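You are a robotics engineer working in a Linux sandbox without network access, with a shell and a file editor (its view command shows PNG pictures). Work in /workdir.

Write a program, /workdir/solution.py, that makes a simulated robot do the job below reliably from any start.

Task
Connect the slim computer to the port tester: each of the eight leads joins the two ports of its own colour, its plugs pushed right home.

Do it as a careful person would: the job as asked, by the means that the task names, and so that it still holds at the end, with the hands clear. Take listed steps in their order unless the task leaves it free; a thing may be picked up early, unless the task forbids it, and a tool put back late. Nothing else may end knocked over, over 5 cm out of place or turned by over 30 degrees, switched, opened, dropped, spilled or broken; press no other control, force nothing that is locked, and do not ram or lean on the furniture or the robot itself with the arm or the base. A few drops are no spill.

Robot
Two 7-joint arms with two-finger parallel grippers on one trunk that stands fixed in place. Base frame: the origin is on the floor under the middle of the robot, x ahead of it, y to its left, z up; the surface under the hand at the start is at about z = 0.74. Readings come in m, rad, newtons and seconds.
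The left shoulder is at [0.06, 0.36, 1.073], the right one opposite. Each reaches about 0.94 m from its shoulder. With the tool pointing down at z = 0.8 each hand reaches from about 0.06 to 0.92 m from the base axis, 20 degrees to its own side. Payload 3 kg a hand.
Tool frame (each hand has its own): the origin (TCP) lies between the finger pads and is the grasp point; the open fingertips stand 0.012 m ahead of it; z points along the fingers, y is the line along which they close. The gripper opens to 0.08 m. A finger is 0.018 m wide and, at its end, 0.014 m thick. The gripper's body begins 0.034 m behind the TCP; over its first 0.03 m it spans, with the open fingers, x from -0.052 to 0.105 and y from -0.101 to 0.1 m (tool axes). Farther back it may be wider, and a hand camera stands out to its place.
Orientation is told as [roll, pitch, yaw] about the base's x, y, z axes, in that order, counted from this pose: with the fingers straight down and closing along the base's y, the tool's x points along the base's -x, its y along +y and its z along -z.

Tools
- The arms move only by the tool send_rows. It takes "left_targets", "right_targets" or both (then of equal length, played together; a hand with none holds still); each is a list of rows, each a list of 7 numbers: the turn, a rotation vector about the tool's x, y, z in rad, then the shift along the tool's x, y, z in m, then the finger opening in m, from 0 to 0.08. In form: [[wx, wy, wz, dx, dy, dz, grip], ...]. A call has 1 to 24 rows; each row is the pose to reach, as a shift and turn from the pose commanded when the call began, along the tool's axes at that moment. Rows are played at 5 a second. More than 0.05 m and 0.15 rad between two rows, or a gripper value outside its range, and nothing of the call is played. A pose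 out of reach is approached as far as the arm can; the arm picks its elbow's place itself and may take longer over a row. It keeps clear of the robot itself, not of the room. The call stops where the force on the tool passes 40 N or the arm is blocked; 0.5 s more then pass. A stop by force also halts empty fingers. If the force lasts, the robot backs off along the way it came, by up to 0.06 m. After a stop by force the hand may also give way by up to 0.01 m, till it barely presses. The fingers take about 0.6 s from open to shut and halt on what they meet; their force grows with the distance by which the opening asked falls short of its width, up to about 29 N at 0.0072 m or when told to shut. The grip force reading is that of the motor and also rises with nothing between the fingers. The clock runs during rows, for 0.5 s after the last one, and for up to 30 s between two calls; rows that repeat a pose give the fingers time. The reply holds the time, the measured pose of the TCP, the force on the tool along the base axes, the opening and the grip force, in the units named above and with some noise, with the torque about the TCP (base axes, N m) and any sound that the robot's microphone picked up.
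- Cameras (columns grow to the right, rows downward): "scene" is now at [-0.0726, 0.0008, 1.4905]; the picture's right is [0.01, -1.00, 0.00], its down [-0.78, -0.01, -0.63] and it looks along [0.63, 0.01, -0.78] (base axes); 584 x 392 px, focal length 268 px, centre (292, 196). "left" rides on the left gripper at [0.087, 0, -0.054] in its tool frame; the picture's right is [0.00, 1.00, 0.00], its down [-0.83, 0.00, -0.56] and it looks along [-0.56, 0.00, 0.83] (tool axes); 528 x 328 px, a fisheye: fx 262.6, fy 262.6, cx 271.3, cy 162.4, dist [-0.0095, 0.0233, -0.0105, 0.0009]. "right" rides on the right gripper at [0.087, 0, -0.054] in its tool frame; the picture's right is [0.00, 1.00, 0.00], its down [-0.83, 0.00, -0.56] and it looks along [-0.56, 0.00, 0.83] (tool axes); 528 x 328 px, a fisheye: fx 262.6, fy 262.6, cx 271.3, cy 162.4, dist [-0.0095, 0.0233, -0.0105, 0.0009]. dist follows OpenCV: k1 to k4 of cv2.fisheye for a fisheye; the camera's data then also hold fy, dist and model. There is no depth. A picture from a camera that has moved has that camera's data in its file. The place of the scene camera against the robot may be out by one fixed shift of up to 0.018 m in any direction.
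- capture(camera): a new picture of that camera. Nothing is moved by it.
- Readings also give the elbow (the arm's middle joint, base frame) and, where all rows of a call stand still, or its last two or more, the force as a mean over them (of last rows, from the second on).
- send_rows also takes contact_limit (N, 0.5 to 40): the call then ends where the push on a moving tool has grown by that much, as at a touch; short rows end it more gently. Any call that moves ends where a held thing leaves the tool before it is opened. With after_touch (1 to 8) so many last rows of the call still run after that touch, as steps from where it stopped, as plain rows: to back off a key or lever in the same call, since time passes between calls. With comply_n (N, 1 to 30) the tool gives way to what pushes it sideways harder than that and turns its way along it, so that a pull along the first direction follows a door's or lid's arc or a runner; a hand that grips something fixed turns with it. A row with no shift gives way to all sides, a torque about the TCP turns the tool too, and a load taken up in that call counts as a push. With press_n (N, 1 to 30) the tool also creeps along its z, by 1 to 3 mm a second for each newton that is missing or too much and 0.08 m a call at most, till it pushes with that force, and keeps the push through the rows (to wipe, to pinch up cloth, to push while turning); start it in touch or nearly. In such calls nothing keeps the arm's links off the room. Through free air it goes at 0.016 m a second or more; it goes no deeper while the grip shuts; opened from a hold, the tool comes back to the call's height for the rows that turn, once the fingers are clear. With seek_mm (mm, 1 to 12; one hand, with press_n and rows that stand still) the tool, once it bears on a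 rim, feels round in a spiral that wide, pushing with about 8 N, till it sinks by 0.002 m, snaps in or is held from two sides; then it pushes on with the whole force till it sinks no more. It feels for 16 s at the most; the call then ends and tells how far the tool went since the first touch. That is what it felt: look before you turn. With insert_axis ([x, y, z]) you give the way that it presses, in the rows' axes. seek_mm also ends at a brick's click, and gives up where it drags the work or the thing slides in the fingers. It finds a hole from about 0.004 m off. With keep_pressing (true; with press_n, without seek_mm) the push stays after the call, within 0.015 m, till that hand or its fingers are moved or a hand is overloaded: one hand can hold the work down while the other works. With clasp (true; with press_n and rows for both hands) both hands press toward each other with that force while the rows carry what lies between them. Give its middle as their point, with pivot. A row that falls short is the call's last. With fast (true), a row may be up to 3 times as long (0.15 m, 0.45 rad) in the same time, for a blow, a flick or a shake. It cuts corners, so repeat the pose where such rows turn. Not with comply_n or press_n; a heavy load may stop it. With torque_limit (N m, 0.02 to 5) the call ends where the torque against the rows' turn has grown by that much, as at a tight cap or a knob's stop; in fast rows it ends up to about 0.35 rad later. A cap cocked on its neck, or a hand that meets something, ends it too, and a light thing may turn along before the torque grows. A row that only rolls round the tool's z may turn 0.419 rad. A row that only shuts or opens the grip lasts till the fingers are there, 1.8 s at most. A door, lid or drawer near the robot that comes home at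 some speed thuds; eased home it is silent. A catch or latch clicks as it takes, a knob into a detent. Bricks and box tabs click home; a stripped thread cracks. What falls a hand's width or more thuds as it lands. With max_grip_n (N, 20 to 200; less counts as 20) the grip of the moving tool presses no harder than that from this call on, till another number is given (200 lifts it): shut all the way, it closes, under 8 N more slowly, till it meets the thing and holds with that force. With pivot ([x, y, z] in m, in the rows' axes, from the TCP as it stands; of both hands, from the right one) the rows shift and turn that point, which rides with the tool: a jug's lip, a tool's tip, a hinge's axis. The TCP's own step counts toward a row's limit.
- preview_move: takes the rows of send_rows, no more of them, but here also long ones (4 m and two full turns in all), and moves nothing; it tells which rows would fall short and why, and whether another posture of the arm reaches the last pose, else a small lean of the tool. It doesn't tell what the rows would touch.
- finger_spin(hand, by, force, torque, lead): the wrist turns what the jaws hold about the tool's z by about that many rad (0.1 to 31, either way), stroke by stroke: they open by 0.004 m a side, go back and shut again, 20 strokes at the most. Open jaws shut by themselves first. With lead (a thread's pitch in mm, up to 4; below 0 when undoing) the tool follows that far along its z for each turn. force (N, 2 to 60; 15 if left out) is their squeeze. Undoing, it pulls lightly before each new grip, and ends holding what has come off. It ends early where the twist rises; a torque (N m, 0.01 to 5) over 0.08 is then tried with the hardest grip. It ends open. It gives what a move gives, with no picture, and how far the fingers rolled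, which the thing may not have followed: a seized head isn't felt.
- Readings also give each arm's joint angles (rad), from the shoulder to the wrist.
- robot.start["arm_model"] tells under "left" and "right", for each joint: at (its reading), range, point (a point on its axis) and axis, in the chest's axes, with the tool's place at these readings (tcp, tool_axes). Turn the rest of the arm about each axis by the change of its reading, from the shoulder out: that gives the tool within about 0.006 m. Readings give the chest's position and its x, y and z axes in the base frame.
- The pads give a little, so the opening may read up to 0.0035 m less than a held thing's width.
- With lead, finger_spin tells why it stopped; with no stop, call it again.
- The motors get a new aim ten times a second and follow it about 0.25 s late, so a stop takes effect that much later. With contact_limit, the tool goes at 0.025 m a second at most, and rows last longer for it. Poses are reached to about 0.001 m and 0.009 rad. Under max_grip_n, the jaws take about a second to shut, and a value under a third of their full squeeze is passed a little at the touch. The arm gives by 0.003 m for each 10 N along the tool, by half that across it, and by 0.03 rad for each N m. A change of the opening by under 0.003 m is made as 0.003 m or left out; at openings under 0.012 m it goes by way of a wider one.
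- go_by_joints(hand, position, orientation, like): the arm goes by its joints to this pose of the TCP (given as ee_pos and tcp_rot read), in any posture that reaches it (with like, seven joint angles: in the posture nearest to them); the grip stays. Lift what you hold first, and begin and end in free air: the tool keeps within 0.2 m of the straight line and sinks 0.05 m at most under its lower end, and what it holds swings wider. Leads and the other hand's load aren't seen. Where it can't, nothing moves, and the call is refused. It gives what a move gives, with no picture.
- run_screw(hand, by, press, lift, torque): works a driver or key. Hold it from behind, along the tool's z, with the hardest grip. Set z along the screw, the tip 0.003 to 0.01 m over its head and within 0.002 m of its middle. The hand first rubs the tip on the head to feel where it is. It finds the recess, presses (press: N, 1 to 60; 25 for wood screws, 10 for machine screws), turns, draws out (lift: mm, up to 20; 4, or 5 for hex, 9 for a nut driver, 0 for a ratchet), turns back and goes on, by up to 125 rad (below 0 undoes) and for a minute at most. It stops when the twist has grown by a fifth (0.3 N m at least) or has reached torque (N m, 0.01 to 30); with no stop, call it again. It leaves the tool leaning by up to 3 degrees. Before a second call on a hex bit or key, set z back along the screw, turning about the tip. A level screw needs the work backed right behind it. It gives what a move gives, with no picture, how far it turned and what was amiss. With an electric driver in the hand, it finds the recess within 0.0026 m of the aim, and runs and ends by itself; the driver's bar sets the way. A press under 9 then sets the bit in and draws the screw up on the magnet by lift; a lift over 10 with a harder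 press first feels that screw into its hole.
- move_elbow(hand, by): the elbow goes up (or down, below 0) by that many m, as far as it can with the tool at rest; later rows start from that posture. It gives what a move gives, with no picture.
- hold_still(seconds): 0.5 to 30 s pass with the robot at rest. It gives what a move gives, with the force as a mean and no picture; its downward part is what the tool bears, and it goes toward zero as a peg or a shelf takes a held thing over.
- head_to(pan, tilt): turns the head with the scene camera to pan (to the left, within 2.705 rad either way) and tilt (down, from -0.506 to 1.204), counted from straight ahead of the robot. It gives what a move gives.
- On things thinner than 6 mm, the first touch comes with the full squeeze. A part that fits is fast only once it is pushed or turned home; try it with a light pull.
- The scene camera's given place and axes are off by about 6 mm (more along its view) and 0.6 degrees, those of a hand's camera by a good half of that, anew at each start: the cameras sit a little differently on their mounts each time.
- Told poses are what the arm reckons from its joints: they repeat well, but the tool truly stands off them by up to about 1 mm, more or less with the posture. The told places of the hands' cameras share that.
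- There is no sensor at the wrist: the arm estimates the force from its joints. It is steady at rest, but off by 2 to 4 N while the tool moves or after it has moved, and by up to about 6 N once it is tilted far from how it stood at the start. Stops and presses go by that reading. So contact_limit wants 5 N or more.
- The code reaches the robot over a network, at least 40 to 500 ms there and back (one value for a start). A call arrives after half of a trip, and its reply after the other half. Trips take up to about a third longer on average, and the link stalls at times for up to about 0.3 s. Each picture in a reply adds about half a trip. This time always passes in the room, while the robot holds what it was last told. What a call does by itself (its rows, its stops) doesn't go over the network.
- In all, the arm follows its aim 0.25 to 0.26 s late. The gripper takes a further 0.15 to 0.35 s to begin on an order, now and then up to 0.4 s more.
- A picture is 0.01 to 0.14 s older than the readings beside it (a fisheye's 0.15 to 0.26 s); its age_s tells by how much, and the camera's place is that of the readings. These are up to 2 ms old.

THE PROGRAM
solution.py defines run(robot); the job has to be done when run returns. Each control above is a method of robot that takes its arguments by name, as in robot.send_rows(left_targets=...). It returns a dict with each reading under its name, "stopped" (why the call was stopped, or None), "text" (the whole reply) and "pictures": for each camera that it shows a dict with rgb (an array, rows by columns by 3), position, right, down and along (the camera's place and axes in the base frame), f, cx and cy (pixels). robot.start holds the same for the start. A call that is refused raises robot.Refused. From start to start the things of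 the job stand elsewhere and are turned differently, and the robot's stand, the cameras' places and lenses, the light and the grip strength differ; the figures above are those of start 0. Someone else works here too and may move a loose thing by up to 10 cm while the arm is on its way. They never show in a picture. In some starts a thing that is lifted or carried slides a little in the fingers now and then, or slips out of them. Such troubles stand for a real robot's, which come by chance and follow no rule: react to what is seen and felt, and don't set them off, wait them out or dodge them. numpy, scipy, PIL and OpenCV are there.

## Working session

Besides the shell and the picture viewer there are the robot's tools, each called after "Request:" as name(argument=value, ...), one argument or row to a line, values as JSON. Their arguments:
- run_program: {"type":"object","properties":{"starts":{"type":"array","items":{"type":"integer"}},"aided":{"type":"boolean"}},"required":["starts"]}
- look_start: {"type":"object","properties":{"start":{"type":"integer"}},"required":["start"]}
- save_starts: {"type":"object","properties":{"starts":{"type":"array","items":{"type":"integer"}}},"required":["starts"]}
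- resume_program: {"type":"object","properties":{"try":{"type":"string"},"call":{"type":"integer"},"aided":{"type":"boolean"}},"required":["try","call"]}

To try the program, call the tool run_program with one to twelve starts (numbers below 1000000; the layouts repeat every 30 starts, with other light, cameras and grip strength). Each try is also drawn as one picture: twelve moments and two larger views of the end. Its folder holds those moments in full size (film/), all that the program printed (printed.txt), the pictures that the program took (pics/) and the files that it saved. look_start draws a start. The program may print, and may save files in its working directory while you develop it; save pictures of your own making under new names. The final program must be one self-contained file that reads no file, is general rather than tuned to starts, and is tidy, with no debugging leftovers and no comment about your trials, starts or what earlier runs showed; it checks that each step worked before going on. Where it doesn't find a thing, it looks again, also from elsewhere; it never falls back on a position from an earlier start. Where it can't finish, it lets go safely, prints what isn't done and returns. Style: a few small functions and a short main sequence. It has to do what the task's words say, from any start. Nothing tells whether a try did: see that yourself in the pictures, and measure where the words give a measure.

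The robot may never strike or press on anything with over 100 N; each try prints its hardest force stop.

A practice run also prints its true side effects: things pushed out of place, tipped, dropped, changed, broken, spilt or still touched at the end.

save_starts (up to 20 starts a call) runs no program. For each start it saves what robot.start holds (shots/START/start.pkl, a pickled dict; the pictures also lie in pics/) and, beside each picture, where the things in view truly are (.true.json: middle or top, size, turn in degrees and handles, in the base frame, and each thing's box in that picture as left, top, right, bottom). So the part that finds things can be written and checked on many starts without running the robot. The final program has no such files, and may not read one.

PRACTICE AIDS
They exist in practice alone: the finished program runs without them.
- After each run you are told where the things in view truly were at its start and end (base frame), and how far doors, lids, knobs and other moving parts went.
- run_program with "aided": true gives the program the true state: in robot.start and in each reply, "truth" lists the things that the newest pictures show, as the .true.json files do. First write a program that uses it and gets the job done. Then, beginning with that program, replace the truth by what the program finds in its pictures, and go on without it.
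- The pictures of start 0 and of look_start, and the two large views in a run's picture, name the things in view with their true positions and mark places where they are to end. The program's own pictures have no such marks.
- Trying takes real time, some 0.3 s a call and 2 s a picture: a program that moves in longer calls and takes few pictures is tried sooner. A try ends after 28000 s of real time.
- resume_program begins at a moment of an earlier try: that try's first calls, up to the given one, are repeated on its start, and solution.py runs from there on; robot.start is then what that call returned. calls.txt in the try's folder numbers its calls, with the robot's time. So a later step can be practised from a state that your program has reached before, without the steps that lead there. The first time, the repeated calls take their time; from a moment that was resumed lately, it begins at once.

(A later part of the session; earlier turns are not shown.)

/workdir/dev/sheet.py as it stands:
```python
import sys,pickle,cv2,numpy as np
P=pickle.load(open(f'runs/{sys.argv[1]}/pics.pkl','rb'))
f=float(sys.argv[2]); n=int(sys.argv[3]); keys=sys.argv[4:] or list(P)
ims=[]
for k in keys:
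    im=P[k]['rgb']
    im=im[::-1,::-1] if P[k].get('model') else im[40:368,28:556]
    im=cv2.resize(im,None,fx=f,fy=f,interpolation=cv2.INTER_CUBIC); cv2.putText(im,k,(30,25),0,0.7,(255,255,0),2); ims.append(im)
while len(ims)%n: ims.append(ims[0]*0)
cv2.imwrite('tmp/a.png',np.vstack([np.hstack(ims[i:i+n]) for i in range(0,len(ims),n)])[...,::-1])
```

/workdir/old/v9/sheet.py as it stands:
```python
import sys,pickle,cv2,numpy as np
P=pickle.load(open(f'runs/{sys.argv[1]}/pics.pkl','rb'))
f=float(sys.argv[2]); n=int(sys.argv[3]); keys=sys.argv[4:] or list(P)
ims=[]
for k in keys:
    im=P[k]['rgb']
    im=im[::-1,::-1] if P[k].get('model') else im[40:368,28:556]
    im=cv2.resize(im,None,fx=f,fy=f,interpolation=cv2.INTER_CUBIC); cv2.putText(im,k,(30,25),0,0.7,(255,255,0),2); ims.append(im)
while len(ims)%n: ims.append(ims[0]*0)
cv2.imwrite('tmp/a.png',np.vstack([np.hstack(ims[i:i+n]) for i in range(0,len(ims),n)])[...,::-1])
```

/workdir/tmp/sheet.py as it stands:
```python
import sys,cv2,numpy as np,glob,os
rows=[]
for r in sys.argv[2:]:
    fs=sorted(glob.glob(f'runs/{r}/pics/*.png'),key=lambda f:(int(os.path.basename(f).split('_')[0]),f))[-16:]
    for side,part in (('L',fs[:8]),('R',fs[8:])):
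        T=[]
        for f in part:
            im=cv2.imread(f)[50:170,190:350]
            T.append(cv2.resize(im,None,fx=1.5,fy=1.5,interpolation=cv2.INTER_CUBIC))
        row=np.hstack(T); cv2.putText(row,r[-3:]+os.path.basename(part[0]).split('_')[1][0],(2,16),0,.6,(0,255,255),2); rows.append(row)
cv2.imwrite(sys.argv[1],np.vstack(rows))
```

```bash
cd /workdir; for r in runs/057_*; do echo "${r#runs/} rows=$(grep -c send_rows $r/calls.txt) elbow=$(grep -c move_elbow $r/calls.txt) printed=$(wc -c < $r/printed.txt)"; cat $r/printed.txt; done; python3 tmp/sheet.py tmp/a.png 057_start37{0,1,2,3,4}; python3 tmp/sheet.py tmp/b.png 057_start37{5,6,7,8,9}
```

```text
057_start370 rows=620 elbow=0 printed=0
057_start371 rows=699 elbow=0 printed=0
057_start372 rows=664 elbow=0 printed=0
057_start373 rows=630 elbow=2 printed=0
057_start374 rows=589 elbow=0 printed=0
057_start375 rows=655 elbow=2 printed=0
057_start376 rows=810 elbow=2 printed=0
057_start377 rows=606 elbow=2 printed=0
057_start378 rows=588 elbow=0 printed=0
057_start379 rows=641 elbow=0 printed=0
```

View /workdir/tmp/a.png

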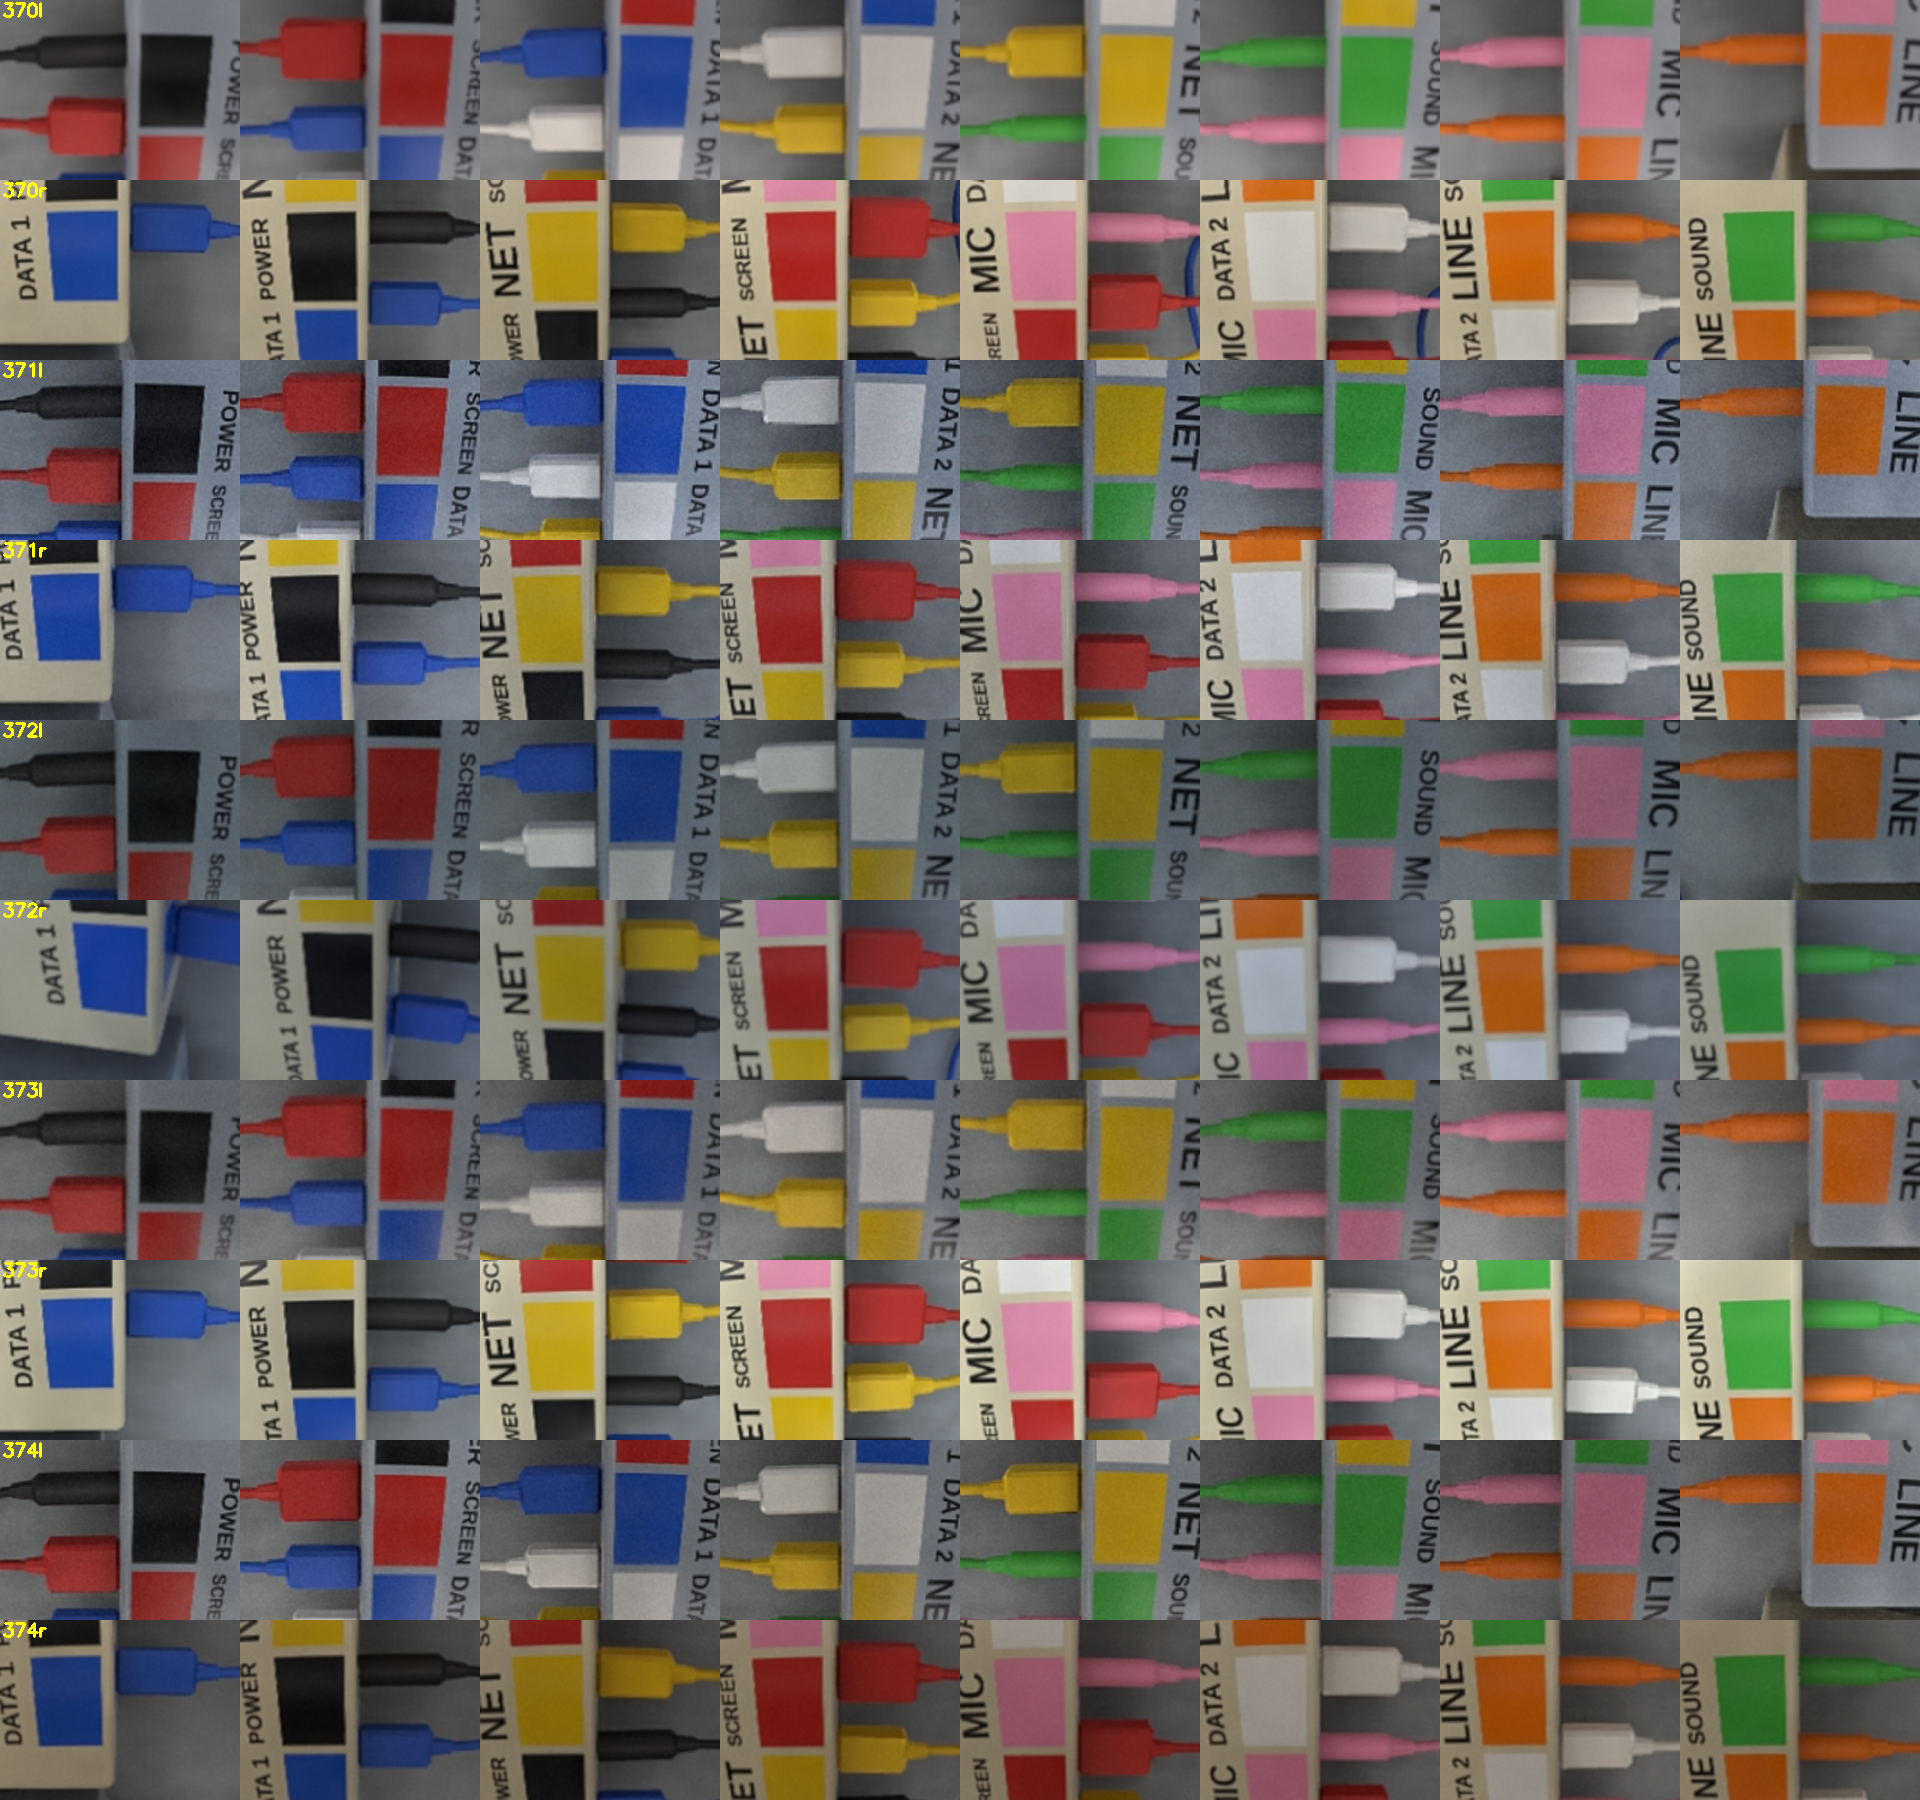

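View /workdir/tmp/b.png

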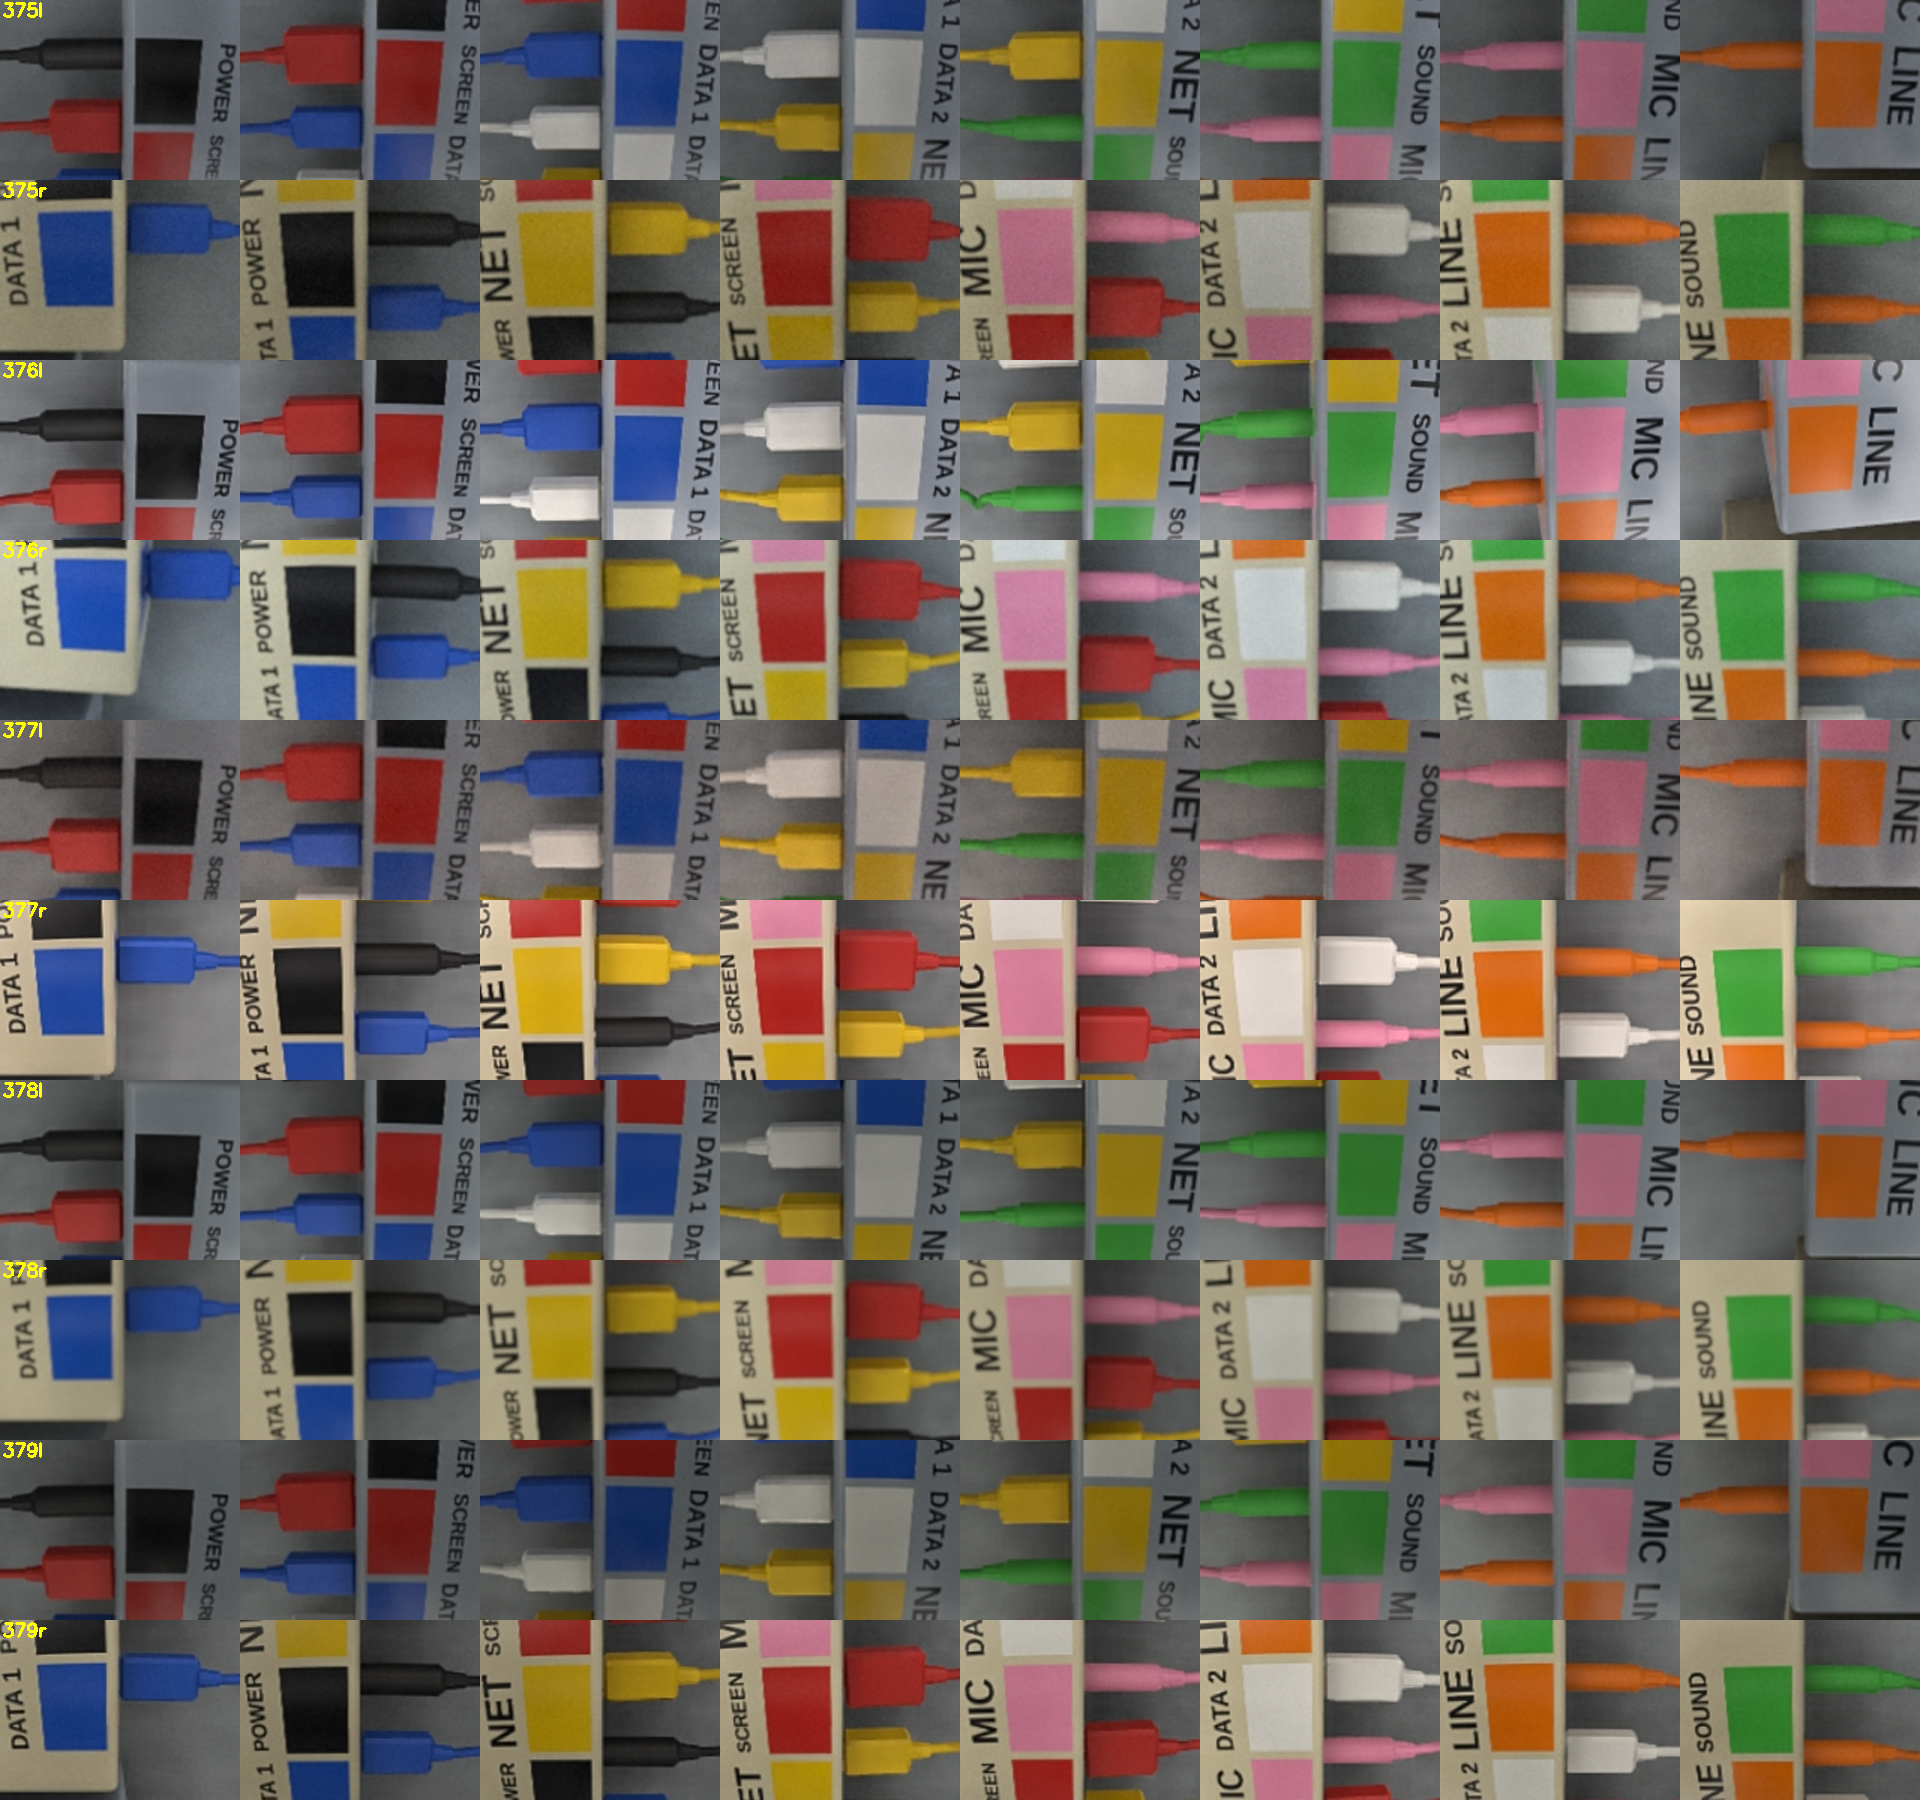

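Request:
run_program(
  starts=[380,381,382,383,384,385,386,387,388,389],
)

```text
start 380: the program ran to its end; ended at 1676 s after 782 calls; force stops 0; side effects: none; picture: runs/058_start380/film.png
truly, at the start (base frame, m): black test lead middle [0.32, -0.001, 0.742]; black test plug middle [0.329, 0.303, 0.746], turned -2.0 degrees; black test plug middle [0.312, -0.304, 0.746], turned 178.0 degrees; red test lead middle [0.43, 0.032, 0.742]; red test plug middle [0.438, 0.334, 0.745], turned -1.0 degrees; red test plug middle [0.422, -0.271, 0.745], turned 179.0 degrees; blue test lead middle [0.536, 0.022, 0.742]; blue test plug middle [0.518, 0.324, 0.744], turned 4.0 degrees; blue test plug middle [0.556, -0.28, 0.744], turned -179.0 degrees; white test lead middle [0.369, 0.111, 0.742]; white test plug middle [0.365, 0.413, 0.744], turned 1.0 degrees; white test plug middle [0.372, -0.192, 0.744], turned -179.0 degrees; yellow test lead middle [0.471, -0.061, 0.742]; yellow test plug middle [0.45, 0.242, 0.746], turned 4.0 degrees; yellow test plug middle [0.491, -0.364, 0.746], turned -176.0 degrees; green test lead middle [0.568, 0.132, 0.742]
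truly, at the end (base frame, m): black test lead middle [0.456, 0.097, 0.758]; black test plug middle [0.586, 0.265, 0.782], turned -89.0 degrees; black test plug middle [0.607, -0.053, 0.782], turned -93.0 degrees; red test lead middle [0.472, 0.043, 0.755]; red test plug middle [0.587, 0.235, 0.782], turned -89.0 degrees; red test plug middle [0.605, -0.113, 0.782], turned -92.0 degrees; blue test lead middle [0.482, 0.042, 0.755]; blue test plug middle [0.587, 0.205, 0.782], turned -90.0 degrees; blue test plug middle [0.609, -0.023, 0.782], turned -92.0 degrees; white test lead middle [0.461, -0.002, 0.757]; white test plug middle [0.587, 0.175, 0.782], turned -89.0 degrees; white test plug middle [0.603, -0.173, 0.782], turned -92.0 degrees; yellow test lead middle [0.476, 0.007, 0.755]; yellow test plug middle [0.591, 0.145, 0.782], turned -89.0 degrees; yellow test plug middle [0.609, -0.083, 0.782], turned -92.0 degrees; green test lead middle [0.499, -0.015, 0.758]

start 381: the program ran to its end; ended at 4966 s after 2258 calls; force stops 1, the hardest at 40 N; side effects: none; picture: runs/058_start381/film.png
truly, at the start (base frame, m): black test lead middle [0.4, -0.165, 0.744]; black test plug middle [0.396, 0.138, 0.746], turned 8.0 degrees; black test plug middle [0.395, -0.468, 0.746], turned 180.0 degrees; red test lead middle [0.448, 0.018, 0.743]; red test plug middle [0.425, 0.319, 0.745], turned 4.0 degrees; red test plug middle [0.483, -0.282, 0.748], turned -168.0 degrees; blue test lead middle [0.658, -0.02, 0.742]; blue test plug middle [0.695, 0.28, 0.744], turned -6.0 degrees; blue test plug middle [0.622, -0.32, 0.744], turned 173.0 degrees; white test lead middle [0.394, -0.024, 0.743]; white test plug middle [0.376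, 0.277, 0.744], turned 4.0 degrees; white test plug middle [0.408, -0.325, 0.744], turned -177.0 degrees; yellow test lead middle [0.553, -0.103, 0.743]; yellow test plug middle [0.518, 0.191, 0.746], turned -9.0 degrees; yellow test plug middle [0.583, -0.403, 0.746], turned -173.0 degrees; green test lead middle [0.643, -0.137, 0.743]
truly, at the end (base frame, m): black test lead middle [0.54, -0.025, 0.755]; black test plug middle [0.655, 0.174, 0.782], turned -89.0 degrees; black test plug middle [0.649, -0.153, 0.782], turned -88.0 degrees; red test lead middle [0.54, 0.049, 0.751]; red test plug middle [0.639, 0.304, 0.745], turned 176.0 degrees; red test plug middle [0.482, -0.149, 0.746], turned -16.0 degrees; blue test lead middle [0.562, -0.015, 0.758]; blue test plug middle [0.657, 0.114, 0.782], turned -90.0 degrees; blue test plug middle [0.651, -0.122, 0.782], turned 91.0 degrees; white test lead middle [0.524, -0.088, 0.755]; white test plug middle [0.657, 0.085, 0.781], turned -89.0 degrees; white test plug middle [0.652, -0.27, 0.781], turned -96.0 degrees; yellow test lead middle [0.533, -0.07, 0.761]; yellow test plug middle [0.661, 0.054, 0.782], turned -88.0 degrees; yellow test plug middle [0.655, -0.183, 0.782], turned -88.0 degrees; green test lead middle [0.549, -0.112, 0.759]
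Not plugged right home on the left: red
Not plugged right home on the right: red

start 382: the program ran to its end; ended at 2622 s after 1217 calls; force stops 0; side effects: none; picture: runs/058_start382/film.png
truly, at the start (base frame, m): black test lead middle [0.435, -0.053, 0.742]; black test plug middle [0.445, 0.25, 0.746], turned -2.0 degrees; black test plug middle [0.425, -0.357, 0.746], turned 178.0 degrees; red test lead middle [0.517, 0.053, 0.743]; red test plug middle [0.521, 0.354, 0.745], turned 1.0 degrees; red test plug middle [0.446, -0.23, 0.755], turned 144.0 degrees; blue test lead middle [0.619, 0.021, 0.742]; blue test plug middle [0.617, 0.324, 0.744], turned 0.0 degrees; blue test plug middle [0.621, -0.281, 0.744], turned -180.0 degrees; white test lead middle [0.471, 0.082, 0.742]; white test plug middle [0.487, 0.384, 0.744], turned -3.0 degrees; white test plug middle [0.455, -0.22, 0.744], turned 177.0 degrees; yellow test lead middle [0.57, 0.035, 0.742]; yellow test plug middle [0.56, 0.338, 0.746], turned 2.0 degrees; yellow test plug middle [0.58, -0.268, 0.746], turned -178.0 degrees; green test lead middle [0.715, 0.129, 0.743]
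truly, at the end (base frame, m): black test lead middle [0.634, 0.148, 0.762]; black test plug middle [0.709, 0.293, 0.782], turned -90.0 degrees; black test plug middle [0.709, -0.055, 0.782], turned -90.0 degrees; red test lead middle [0.595, 0.047, 0.758]; red test plug middle [0.71, 0.263, 0.782], turned -90.0 degrees; red test plug middle [0.71, -0.115, 0.782], turned -90.0 degrees; blue test lead middle [0.634, 0.051, 0.766]; blue test plug middle [0.71, 0.232, 0.782], turned -88.0 degrees; blue test plug middle [0.71, -0.024, 0.782], turned 90.0 degrees; white test lead middle [0.589, 0.005, 0.762]; white test plug middle [0.71, 0.203, 0.782], turned -90.0 degrees; white test plug middle [0.71, -0.174, 0.782], turned -90.0 degrees; yellow test lead middle [0.591, 0.033, 0.756]; yellow test plug middle [0.713, 0.173, 0.782], turned -91.0 degrees; yellow test plug middle [0.713, -0.085, 0.782], turned -89.0 degrees; green test lead middle [0.619, -0.027, 0.76]

start 383: the program ran to its end; ended at 1976 s after 935 calls; force stops 0; side effects: none; picture: runs/058_start383/film.png
truly, at the start (base frame, m): black test lead middle [0.414, 0.027, 0.743]; black test plug middle [0.386, 0.328, 0.746], turned 5.0 degrees; black test plug middle [0.44, -0.274, 0.746], turned -175.0 degrees; red test lead middle [0.511, 0.198, 0.743]; red test plug middle [0.561, 0.494, 0.745], turned -4.0 degrees; red test plug middle [0.452, -0.096, 0.746], turned 157.0 degrees; blue test lead middle [0.548, 0.073, 0.743]; blue test plug middle [0.56, 0.374, 0.744], turned 1.0 degrees; blue test plug middle [0.559, -0.227, 0.744], turned -180.0 degrees; white test lead middle [0.424, 0.179, 0.742]; white test plug middle [0.43, 0.481, 0.744], turned -1.0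 degrees; white test plug middle [0.415, -0.124, 0.744], turned 176.0 degrees; yellow test lead middle [0.523, 0.1, 0.743]; yellow test plug middle [0.519, 0.403, 0.746], turned 2.0 degrees; yellow test plug middle [0.524, -0.204, 0.746], turned -180.0 degrees; green test lead middle [0.609, 0.118, 0.742]
truly, at the end (base frame, m): black test lead middle [0.527, 0.186, 0.759]; black test plug middle [0.653, 0.052, 0.782], turned -89.0 degrees; red test lead middle [0.541, 0.133, 0.757]; red test plug middle [0.64, 0.345, 0.782], turned -86.0 degrees; red test plug middle [0.653, -0.008, 0.783], turned -89.0 degrees; blue test lead middle [0.542, 0.127, 0.763]; blue test plug middle [0.641, 0.315, 0.782], turned -86.0 degrees; blue test plug middle [0.655, 0.083, 0.782], turned -90.0 degrees; white test lead middle [0.515, 0.122, 0.757]; white test plug middle [0.643, 0.286, 0.782], turned -87.0 degrees; white test plug middle [0.652, -0.067, 0.782], turned -92.0 degrees; yellow test lead middle [0.545, 0.126, 0.761]; yellow test plug middle [0.648, 0.256, 0.782], turned -87.0 degrees; yellow test plug middle [0.657, 0.023, 0.782], turned -91.0 degrees; green test lead middle [0.536, 0.08, 0.755]; green test plug middle [0.649, 0.226, 0.782], turned 94.0 degrees

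start 384: the program ran to its end; ended at 1754 s after 829 calls; force stops 0; side effects: none; picture: runs/058_start384/film.png
truly, at the start (base frame, m): black test lead middle [0.386, 0.037, 0.742]; black test plug middle [0.392, 0.341, 0.746], turned -1.0 degrees; black test plug middle [0.381, -0.266, 0.746], turned 179.0 degrees; red test lead middle [0.435, 0.171, 0.742]; red test plug middle [0.404, 0.469, 0.745], turned 8.0 degrees; red test plug middle [0.474, -0.127, 0.745], turned -172.0 degrees; blue test lead middle [0.6, 0.033, 0.743]; blue test plug middle [0.564, 0.324, 0.744], turned -5.0 degrees; blue test plug middle [0.607, -0.262, 0.744], turned -176.0 degrees; white test lead middle [0.454, 0.169, 0.743]; white test plug middle [0.49, 0.464, 0.744], turned -6.0 degrees; white test plug middle [0.421, -0.123, 0.744], turned -175.0 degrees; yellow test lead middle [0.506, -0.013, 0.742]; yellow test plug middle [0.495, 0.291, 0.746], turned 2.0 degrees; yellow test plug middle [0.516, -0.316, 0.746], turned -178.0 degrees; green test lead middle [0.579, 0.139, 0.742]
truly, at the end (base frame, m): black test lead middle [0.504, 0.145, 0.757]; black test plug middle [0.645, 0.002, 0.782], turned -91.0 degrees; red test lead middle [0.507, 0.112, 0.756]; red test plug middle [0.623, 0.304, 0.782], turned -93.0 degrees; red test plug middle [0.645, -0.058, 0.782], turned -91.0 degrees; blue test lead middle [0.564, 0.086, 0.757]; blue test plug middle [0.622, 0.275, 0.782], turned -93.0 degrees; blue test plug middle [0.646, 0.033, 0.782], turned -92.0 degrees; white test lead middle [0.509, 0.079, 0.758]; white test plug middle [0.62, 0.245, 0.782], turned -93.0 degrees; white test plug middle [0.645, -0.118, 0.782], turned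 -91.0 degrees; yellow test lead middle [0.536, 0.038, 0.754]; yellow test plug middle [0.622, 0.214, 0.782], turned -93.0 degrees; yellow test plug middle [0.648, -0.029, 0.782], turned -89.0 degrees; green test lead middle [0.553, 0.03, 0.752]; green test plug middle [0.619, 0.185, 0.782], turned 86.0 degrees

start 385: the program ran to its end; ended at 1913 s after 854 calls; force stops 0; side effects: none; picture: runs/058_start385/film.png
truly, at the start (base frame, m): black test lead middle [0.412, -0.06, 0.742]; black test plug middle [0.41, 0.244, 0.746], turned 0.0 degrees; black test plug middle [0.414, -0.364, 0.746], turned -180.0 degrees; red test lead middle [0.573, -0.073, 0.742]; red test plug middle [0.562, 0.229, 0.745], turned 3.0 degrees; red test plug middle [0.585, -0.376, 0.745], turned -178.0 degrees; blue test lead middle [0.619, -0.122, 0.742]; blue test plug middle [0.61, 0.18, 0.744], turned 2.0 degrees; blue test plug middle [0.629, -0.424, 0.744], turned -178.0 degrees; white test lead middle [0.496, -0.053, 0.743]; white test plug middle [0.493, 0.245, 0.744], turned 9.0 degrees; white test plug middle [0.472, -0.352, 0.744], turned 178.0 degrees; yellow test lead middle [0.558, -0.153, 0.743]; yellow test plug middle [0.494, 0.138, 0.75], turned 27.0 degrees; yellow test plug middle [0.571, -0.455, 0.746], turned -179.0 degrees; green test lead middle [0.675, 0.0, 0.742]
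truly, at the end (base frame, m): black test lead middle [0.558, 0.001, 0.757]; black test plug middle [0.686, 0.198, 0.782], turned -86.0 degrees; black test plug middle [0.689, -0.141, 0.782], turned -90.0 degrees; red test lead middle [0.585, -0.05, 0.754]; red test plug middle [0.689, 0.168, 0.782], turned -86.0 degrees; red test plug middle [0.688, -0.201, 0.782], turned -89.0 degrees; blue test lead middle [0.586, -0.053, 0.759]; blue test plug middle [0.691, 0.138, 0.782], turned -86.0 degrees; blue test plug middle [0.69, -0.11, 0.782], turned -92.0 degrees; white test lead middle [0.562, -0.07, 0.758]; white test plug middle [0.693, 0.108, 0.782], turned -86.0 degrees; white test plug middle [0.687, -0.261, 0.782], turned -91.0 degrees; yellow test lead middle [0.583, -0.096, 0.754]; yellow test plug middle [0.698, 0.078, 0.782], turned -87.0 degrees; yellow test plug middle [0.692, -0.171, 0.782], turned -89.0 degrees; green test lead middle [0.594, -0.094, 0.759]

start 386: the program ran to its end; ended at 1607 s after 784 calls; force stops 0; side effects: none; picture: runs/058_start386/film.png
truly, at the start (base frame, m): black test lead middle [0.485, -0.035, 0.743]; black test plug middle [0.495, 0.266, 0.746], turned -2.0 degrees; black test plug middle [0.496, -0.337, 0.746], turned -179.0 degrees; red test lead middle [0.554, 0.04, 0.742]; red test plug middle [0.534, 0.342, 0.745], turned 5.0 degrees; red test plug middle [0.542, -0.26, 0.745], turned 169.0 degrees; blue test lead middle [0.661, -0.068, 0.742]; blue test plug middle [0.677, 0.234, 0.744], turned -3.0 degrees; blue test plug middle [0.646, -0.37, 0.744], turned 177.0 degrees; white test lead middle [0.498, 0.039, 0.742]; white test plug middle [0.475, 0.338, 0.744], turned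 2.0 degrees; white test plug middle [0.512, -0.262, 0.744], turned -179.0 degrees; yellow test lead middle [0.604, -0.06, 0.744]; yellow test plug middle [0.572, 0.239, 0.748], turned 16.0 degrees; yellow test plug middle [0.608, -0.363, 0.746], turned -180.0 degrees; green test lead middle [0.695, 0.034, 0.742]
truly, at the end (base frame, m): black test lead middle [0.613, 0.026, 0.758]; black test plug middle [0.743, 0.215, 0.782], turned -92.0 degrees; black test plug middle [0.746, -0.112, 0.782], turned -94.0 degrees; red test lead middle [0.62, -0.004, 0.756]; red test plug middle [0.743, 0.186, 0.782], turned -91.0 degrees; red test plug middle [0.742, -0.172, 0.782], turned -94.0 degrees; blue test lead middle [0.637, -0.023, 0.755]; blue test plug middle [0.742, 0.156, 0.782], turned -92.0 degrees; blue test plug middle [0.748, -0.082, 0.782], turned -94.0 degrees; white test lead middle [0.608, -0.044, 0.758]; white test plug middle [0.741, 0.125, 0.782], turned -92.0 degrees; white test plug middle [0.738, -0.232, 0.782], turned -94.0 degrees; yellow test lead middle [0.619, -0.047, 0.755]; yellow test plug middle [0.743, 0.095, 0.782], turned -92.0 degrees; yellow test plug middle [0.747, -0.142, 0.782], turned -92.0 degrees; green test lead middle [0.616, -0.094, 0.756]

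start 387: the program ran to its end; ended at 1760 s after 843 calls; force stops 0; side effects: none; picture: runs/058_start387/film.png
truly, at the start (base frame, m): black test lead middle [0.287, 0.019, 0.732]; black test plug middle [0.339, 0.3, 0.746], turned -27.0 degrees; black test plug middle [0.335, -0.272, 0.746], turned -161.0 degrees; red test lead middle [0.417, 0.088, 0.743]; red test plug middle [0.415, 0.39, 0.745], turned 2.0 degrees; red test plug middle [0.383, -0.21, 0.748], turned 163.0 degrees; blue test lead middle [0.54, -0.076, 0.742]; blue test plug middle [0.569, 0.221, 0.744], turned -18.0 degrees; blue test plug middle [0.544, -0.378, 0.744], turned -178.0 degrees; white test lead middle [0.337, 0.136, 0.742]; white test plug middle [0.322, 0.437, 0.744], turned 3.0 degrees; white test plug middle [0.351, -0.165, 0.744], turned 177.0 degrees; yellow test lead middle [0.444, -0.04, 0.742]; yellow test plug middle [0.461, 0.263, 0.746], turned -3.0 degrees; yellow test plug middle [0.426, -0.343, 0.746], turned 177.0 degrees; green test lead middle [0.5, 0.127, 0.744]
truly, at the end (base frame, m): black test lead middle [0.447, 0.098, 0.762]; black test plug middle [0.569, 0.279, 0.782], turned -89.0 degrees; black test plug middle [0.595, -0.044, 0.782], turned -92.0 degrees; red test lead middle [0.449, 0.066, 0.757]; red test plug middle [0.57, 0.249, 0.782], turned -89.0 degrees; red test plug middle [0.588, -0.103, 0.782], turned -98.0 degrees; blue test lead middle [0.504, 0.035, 0.755]; blue test plug middle [0.57, 0.219, 0.782], turned -89.0 degrees; blue test plug middle [0.599, -0.014, 0.782], turned -98.0 degrees; white test lead middle [0.452, 0.041, 0.761]; white test plug middle [0.571, 0.189, 0.782], turned -89.0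 degrees; white test plug middle [0.581, -0.163, 0.782], turned -97.0 degrees; yellow test lead middle [0.464, -0.002, 0.755]; yellow test plug middle [0.574, 0.159, 0.782], turned -89.0 degrees; yellow test plug middle [0.595, -0.074, 0.782], turned -97.0 degrees; green test lead middle [0.457, -0.035, 0.756]

start 388: the program ran to its end; ended at 1624 s after 741 calls; force stops 0; side effects: none; picture: runs/058_start388/film.png
truly, at the start (base frame, m): black test lead middle [0.513, 0.078, 0.742]; black test plug middle [0.512, 0.382, 0.746], turned 0.0 degrees; black test plug middle [0.513, -0.226, 0.746], turned -180.0 degrees; red test lead middle [0.624, 0.11, 0.742]; red test plug middle [0.619, 0.412, 0.745], turned 1.0 degrees; red test plug middle [0.629, -0.192, 0.745], turned -179.0 degrees; blue test lead middle [0.743, 0.007, 0.743]; blue test plug middle [0.787, 0.305, 0.744], turned -3.0 degrees; blue test plug middle [0.694, -0.291, 0.744], turned 172.0 degrees; white test lead middle [0.558, 0.174, 0.742]; white test plug middle [0.54, 0.476, 0.744], turned 3.0 degrees; white test plug middle [0.575, -0.128, 0.744], turned -177.0 degrees; yellow test lead middle [0.649, 0.038, 0.742]; yellow test plug middle [0.646, 0.341, 0.746], turned 1.0 degrees; yellow test plug middle [0.652, -0.266, 0.746], turned -179.0 degrees; green test lead middle [0.754, 0.042, 0.744]
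truly, at the end (base frame, m): black test lead middle [0.662, 0.144, 0.757]; black test plug middle [0.809, 0.325, 0.782], turned -90.0 degrees; black test plug middle [0.778, -0.013, 0.782], turned -85.0 degrees; red test lead middle [0.673, 0.099, 0.757]; red test plug middle [0.809, 0.295, 0.782], turned -90.0 degrees; red test plug middle [0.784, -0.073, 0.782], turned -86.0 degrees; blue test lead middle [0.693, 0.087, 0.756]; blue test plug middle [0.81, 0.265, 0.782], turned -90.0 degrees; blue test plug middle [0.775, 0.016, 0.782], turned -83.0 degrees; white test lead middle [0.673, 0.054, 0.757]; white test plug middle [0.81, 0.235, 0.782], turned -90.0 degrees; white test plug middle [0.791, -0.133, 0.782], turned -84.0 degrees; yellow test lead middle [0.677, 0.054, 0.756]; yellow test plug middle [0.813, 0.205, 0.782], turned -90.0 degrees; yellow test plug middle [0.784, -0.044, 0.782], turned -82.0 degrees; green test lead middle [0.7, 0.015, 0.753]

start 389: the program ran to its end; ended at 1789 s after 852 calls; force stops 0; side effects: none; picture: runs/058_start389/film.png
truly, at the start (base frame, m): black test lead middle [0.373, -0.112, 0.743]; black test plug middle [0.402, 0.176, 0.746], turned -12.0 degrees; black test plug middle [0.39, -0.408, 0.746], turned 180.0 degrees; red test lead middle [0.476, 0.013, 0.742]; red test plug middle [0.483, 0.315, 0.745], turned -1.0 degrees; red test plug middle [0.469, -0.29, 0.745], turned 179.0 degrees; blue test lead middle [0.598, -0.078, 0.742]; blue test plug middle [0.6, 0.222, 0.747], turned -11.0 degrees; blue test plug middle [0.618, -0.38, 0.744], turned -176.0 degrees; white test lead middle [0.389, 0.051, 0.742]; white test plug middle [0.365, 0.351, 0.744], turned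 7.0 degrees; white test plug middle [0.416, -0.249, 0.744], turned -172.0 degrees; yellow test lead middle [0.522, -0.06, 0.742]; yellow test plug middle [0.519, 0.243, 0.746], turned 1.0 degrees; yellow test plug middle [0.525, -0.364, 0.746], turned -179.0 degrees; green test lead middle [0.616, 0.011, 0.742]
truly, at the end (base frame, m): black test lead middle [0.501, 0.036, 0.756]; black test plug middle [0.618, 0.214, 0.782], turned -89.0 degrees; black test plug middle [0.659, -0.105, 0.782], turned -90.0 degrees; red test lead middle [0.511, 0.004, 0.756]; red test plug middle [0.619, 0.184, 0.782], turned -89.0 degrees; red test plug middle [0.66, -0.164, 0.782], turned -91.0 degrees; blue test lead middle [0.557, -0.034, 0.755]; blue test plug middle [0.62, 0.153, 0.782], turned -89.0 degrees; blue test plug middle [0.66, -0.074, 0.782], turned -91.0 degrees; white test lead middle [0.509, -0.046, 0.76]; white test plug middle [0.621, 0.124, 0.782], turned -89.0 degrees; white test plug middle [0.66, -0.224, 0.782], turned -90.0 degrees; yellow test lead middle [0.529, -0.046, 0.756]; yellow test plug middle [0.624, 0.094, 0.782], turned -89.0 degrees; yellow test plug middle [0.663, -0.135, 0.782], turned -88.0 degrees; green test lead middle [0.545, -0.074, 0.755]
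```

```bash
cd /workdir; for r in runs/058_*; do echo "${r#runs/} rows=$(grep -c send_rows $r/calls.txt) elbow=$(grep -c move_elbow $r/calls.txt) printed=$(wc -c < $r/printed.txt)"; cat $r/printed.txt; done; python3 tmp/sheet.py tmp/a.png 058_start38{0,1,2,3,4}; python3 tmp/sheet.py tmp/b.png 058_start38{5,6,7,8,9}
```

```text
058_start380 rows=613 elbow=0 printed=0
058_start381 rows=1629 elbow=12 printed=81
Not plugged right home on the left: red
Not plugged right home on the right: red
058_start382 rows=911 elbow=8 printed=0
058_start383 rows=728 elbow=4 printed=0
058_start384 rows=655 elbow=0 printed=0
058_start385 rows=678 elbow=0 printed=0
058_start386 rows=604 elbow=0 printed=0
058_start387 rows=663 elbow=0 printed=0
058_start388 rows=595 elbow=0 printed=0
058_start389 rows=671 elbow=2 printed=0
```

```bash
cd /workdir; cmp solution.py old/final_a.py && echo same; ls runs | tail -12; cat runs/058_start381/printed.txt; ls runs/058_start381 ; ls runs/058_start381/pics | wc -l
```

```text
same
057_start378
057_start379
058_start380
058_start381
058_start382
058_start383
058_start384
058_start385
058_start386
058_start387
058_start388
058_start389
Not plugged right home on the left: red
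Not plugged right home on the right: red
calls.txt
film
film.png
pics
printed.txt
solution.py
1158
```

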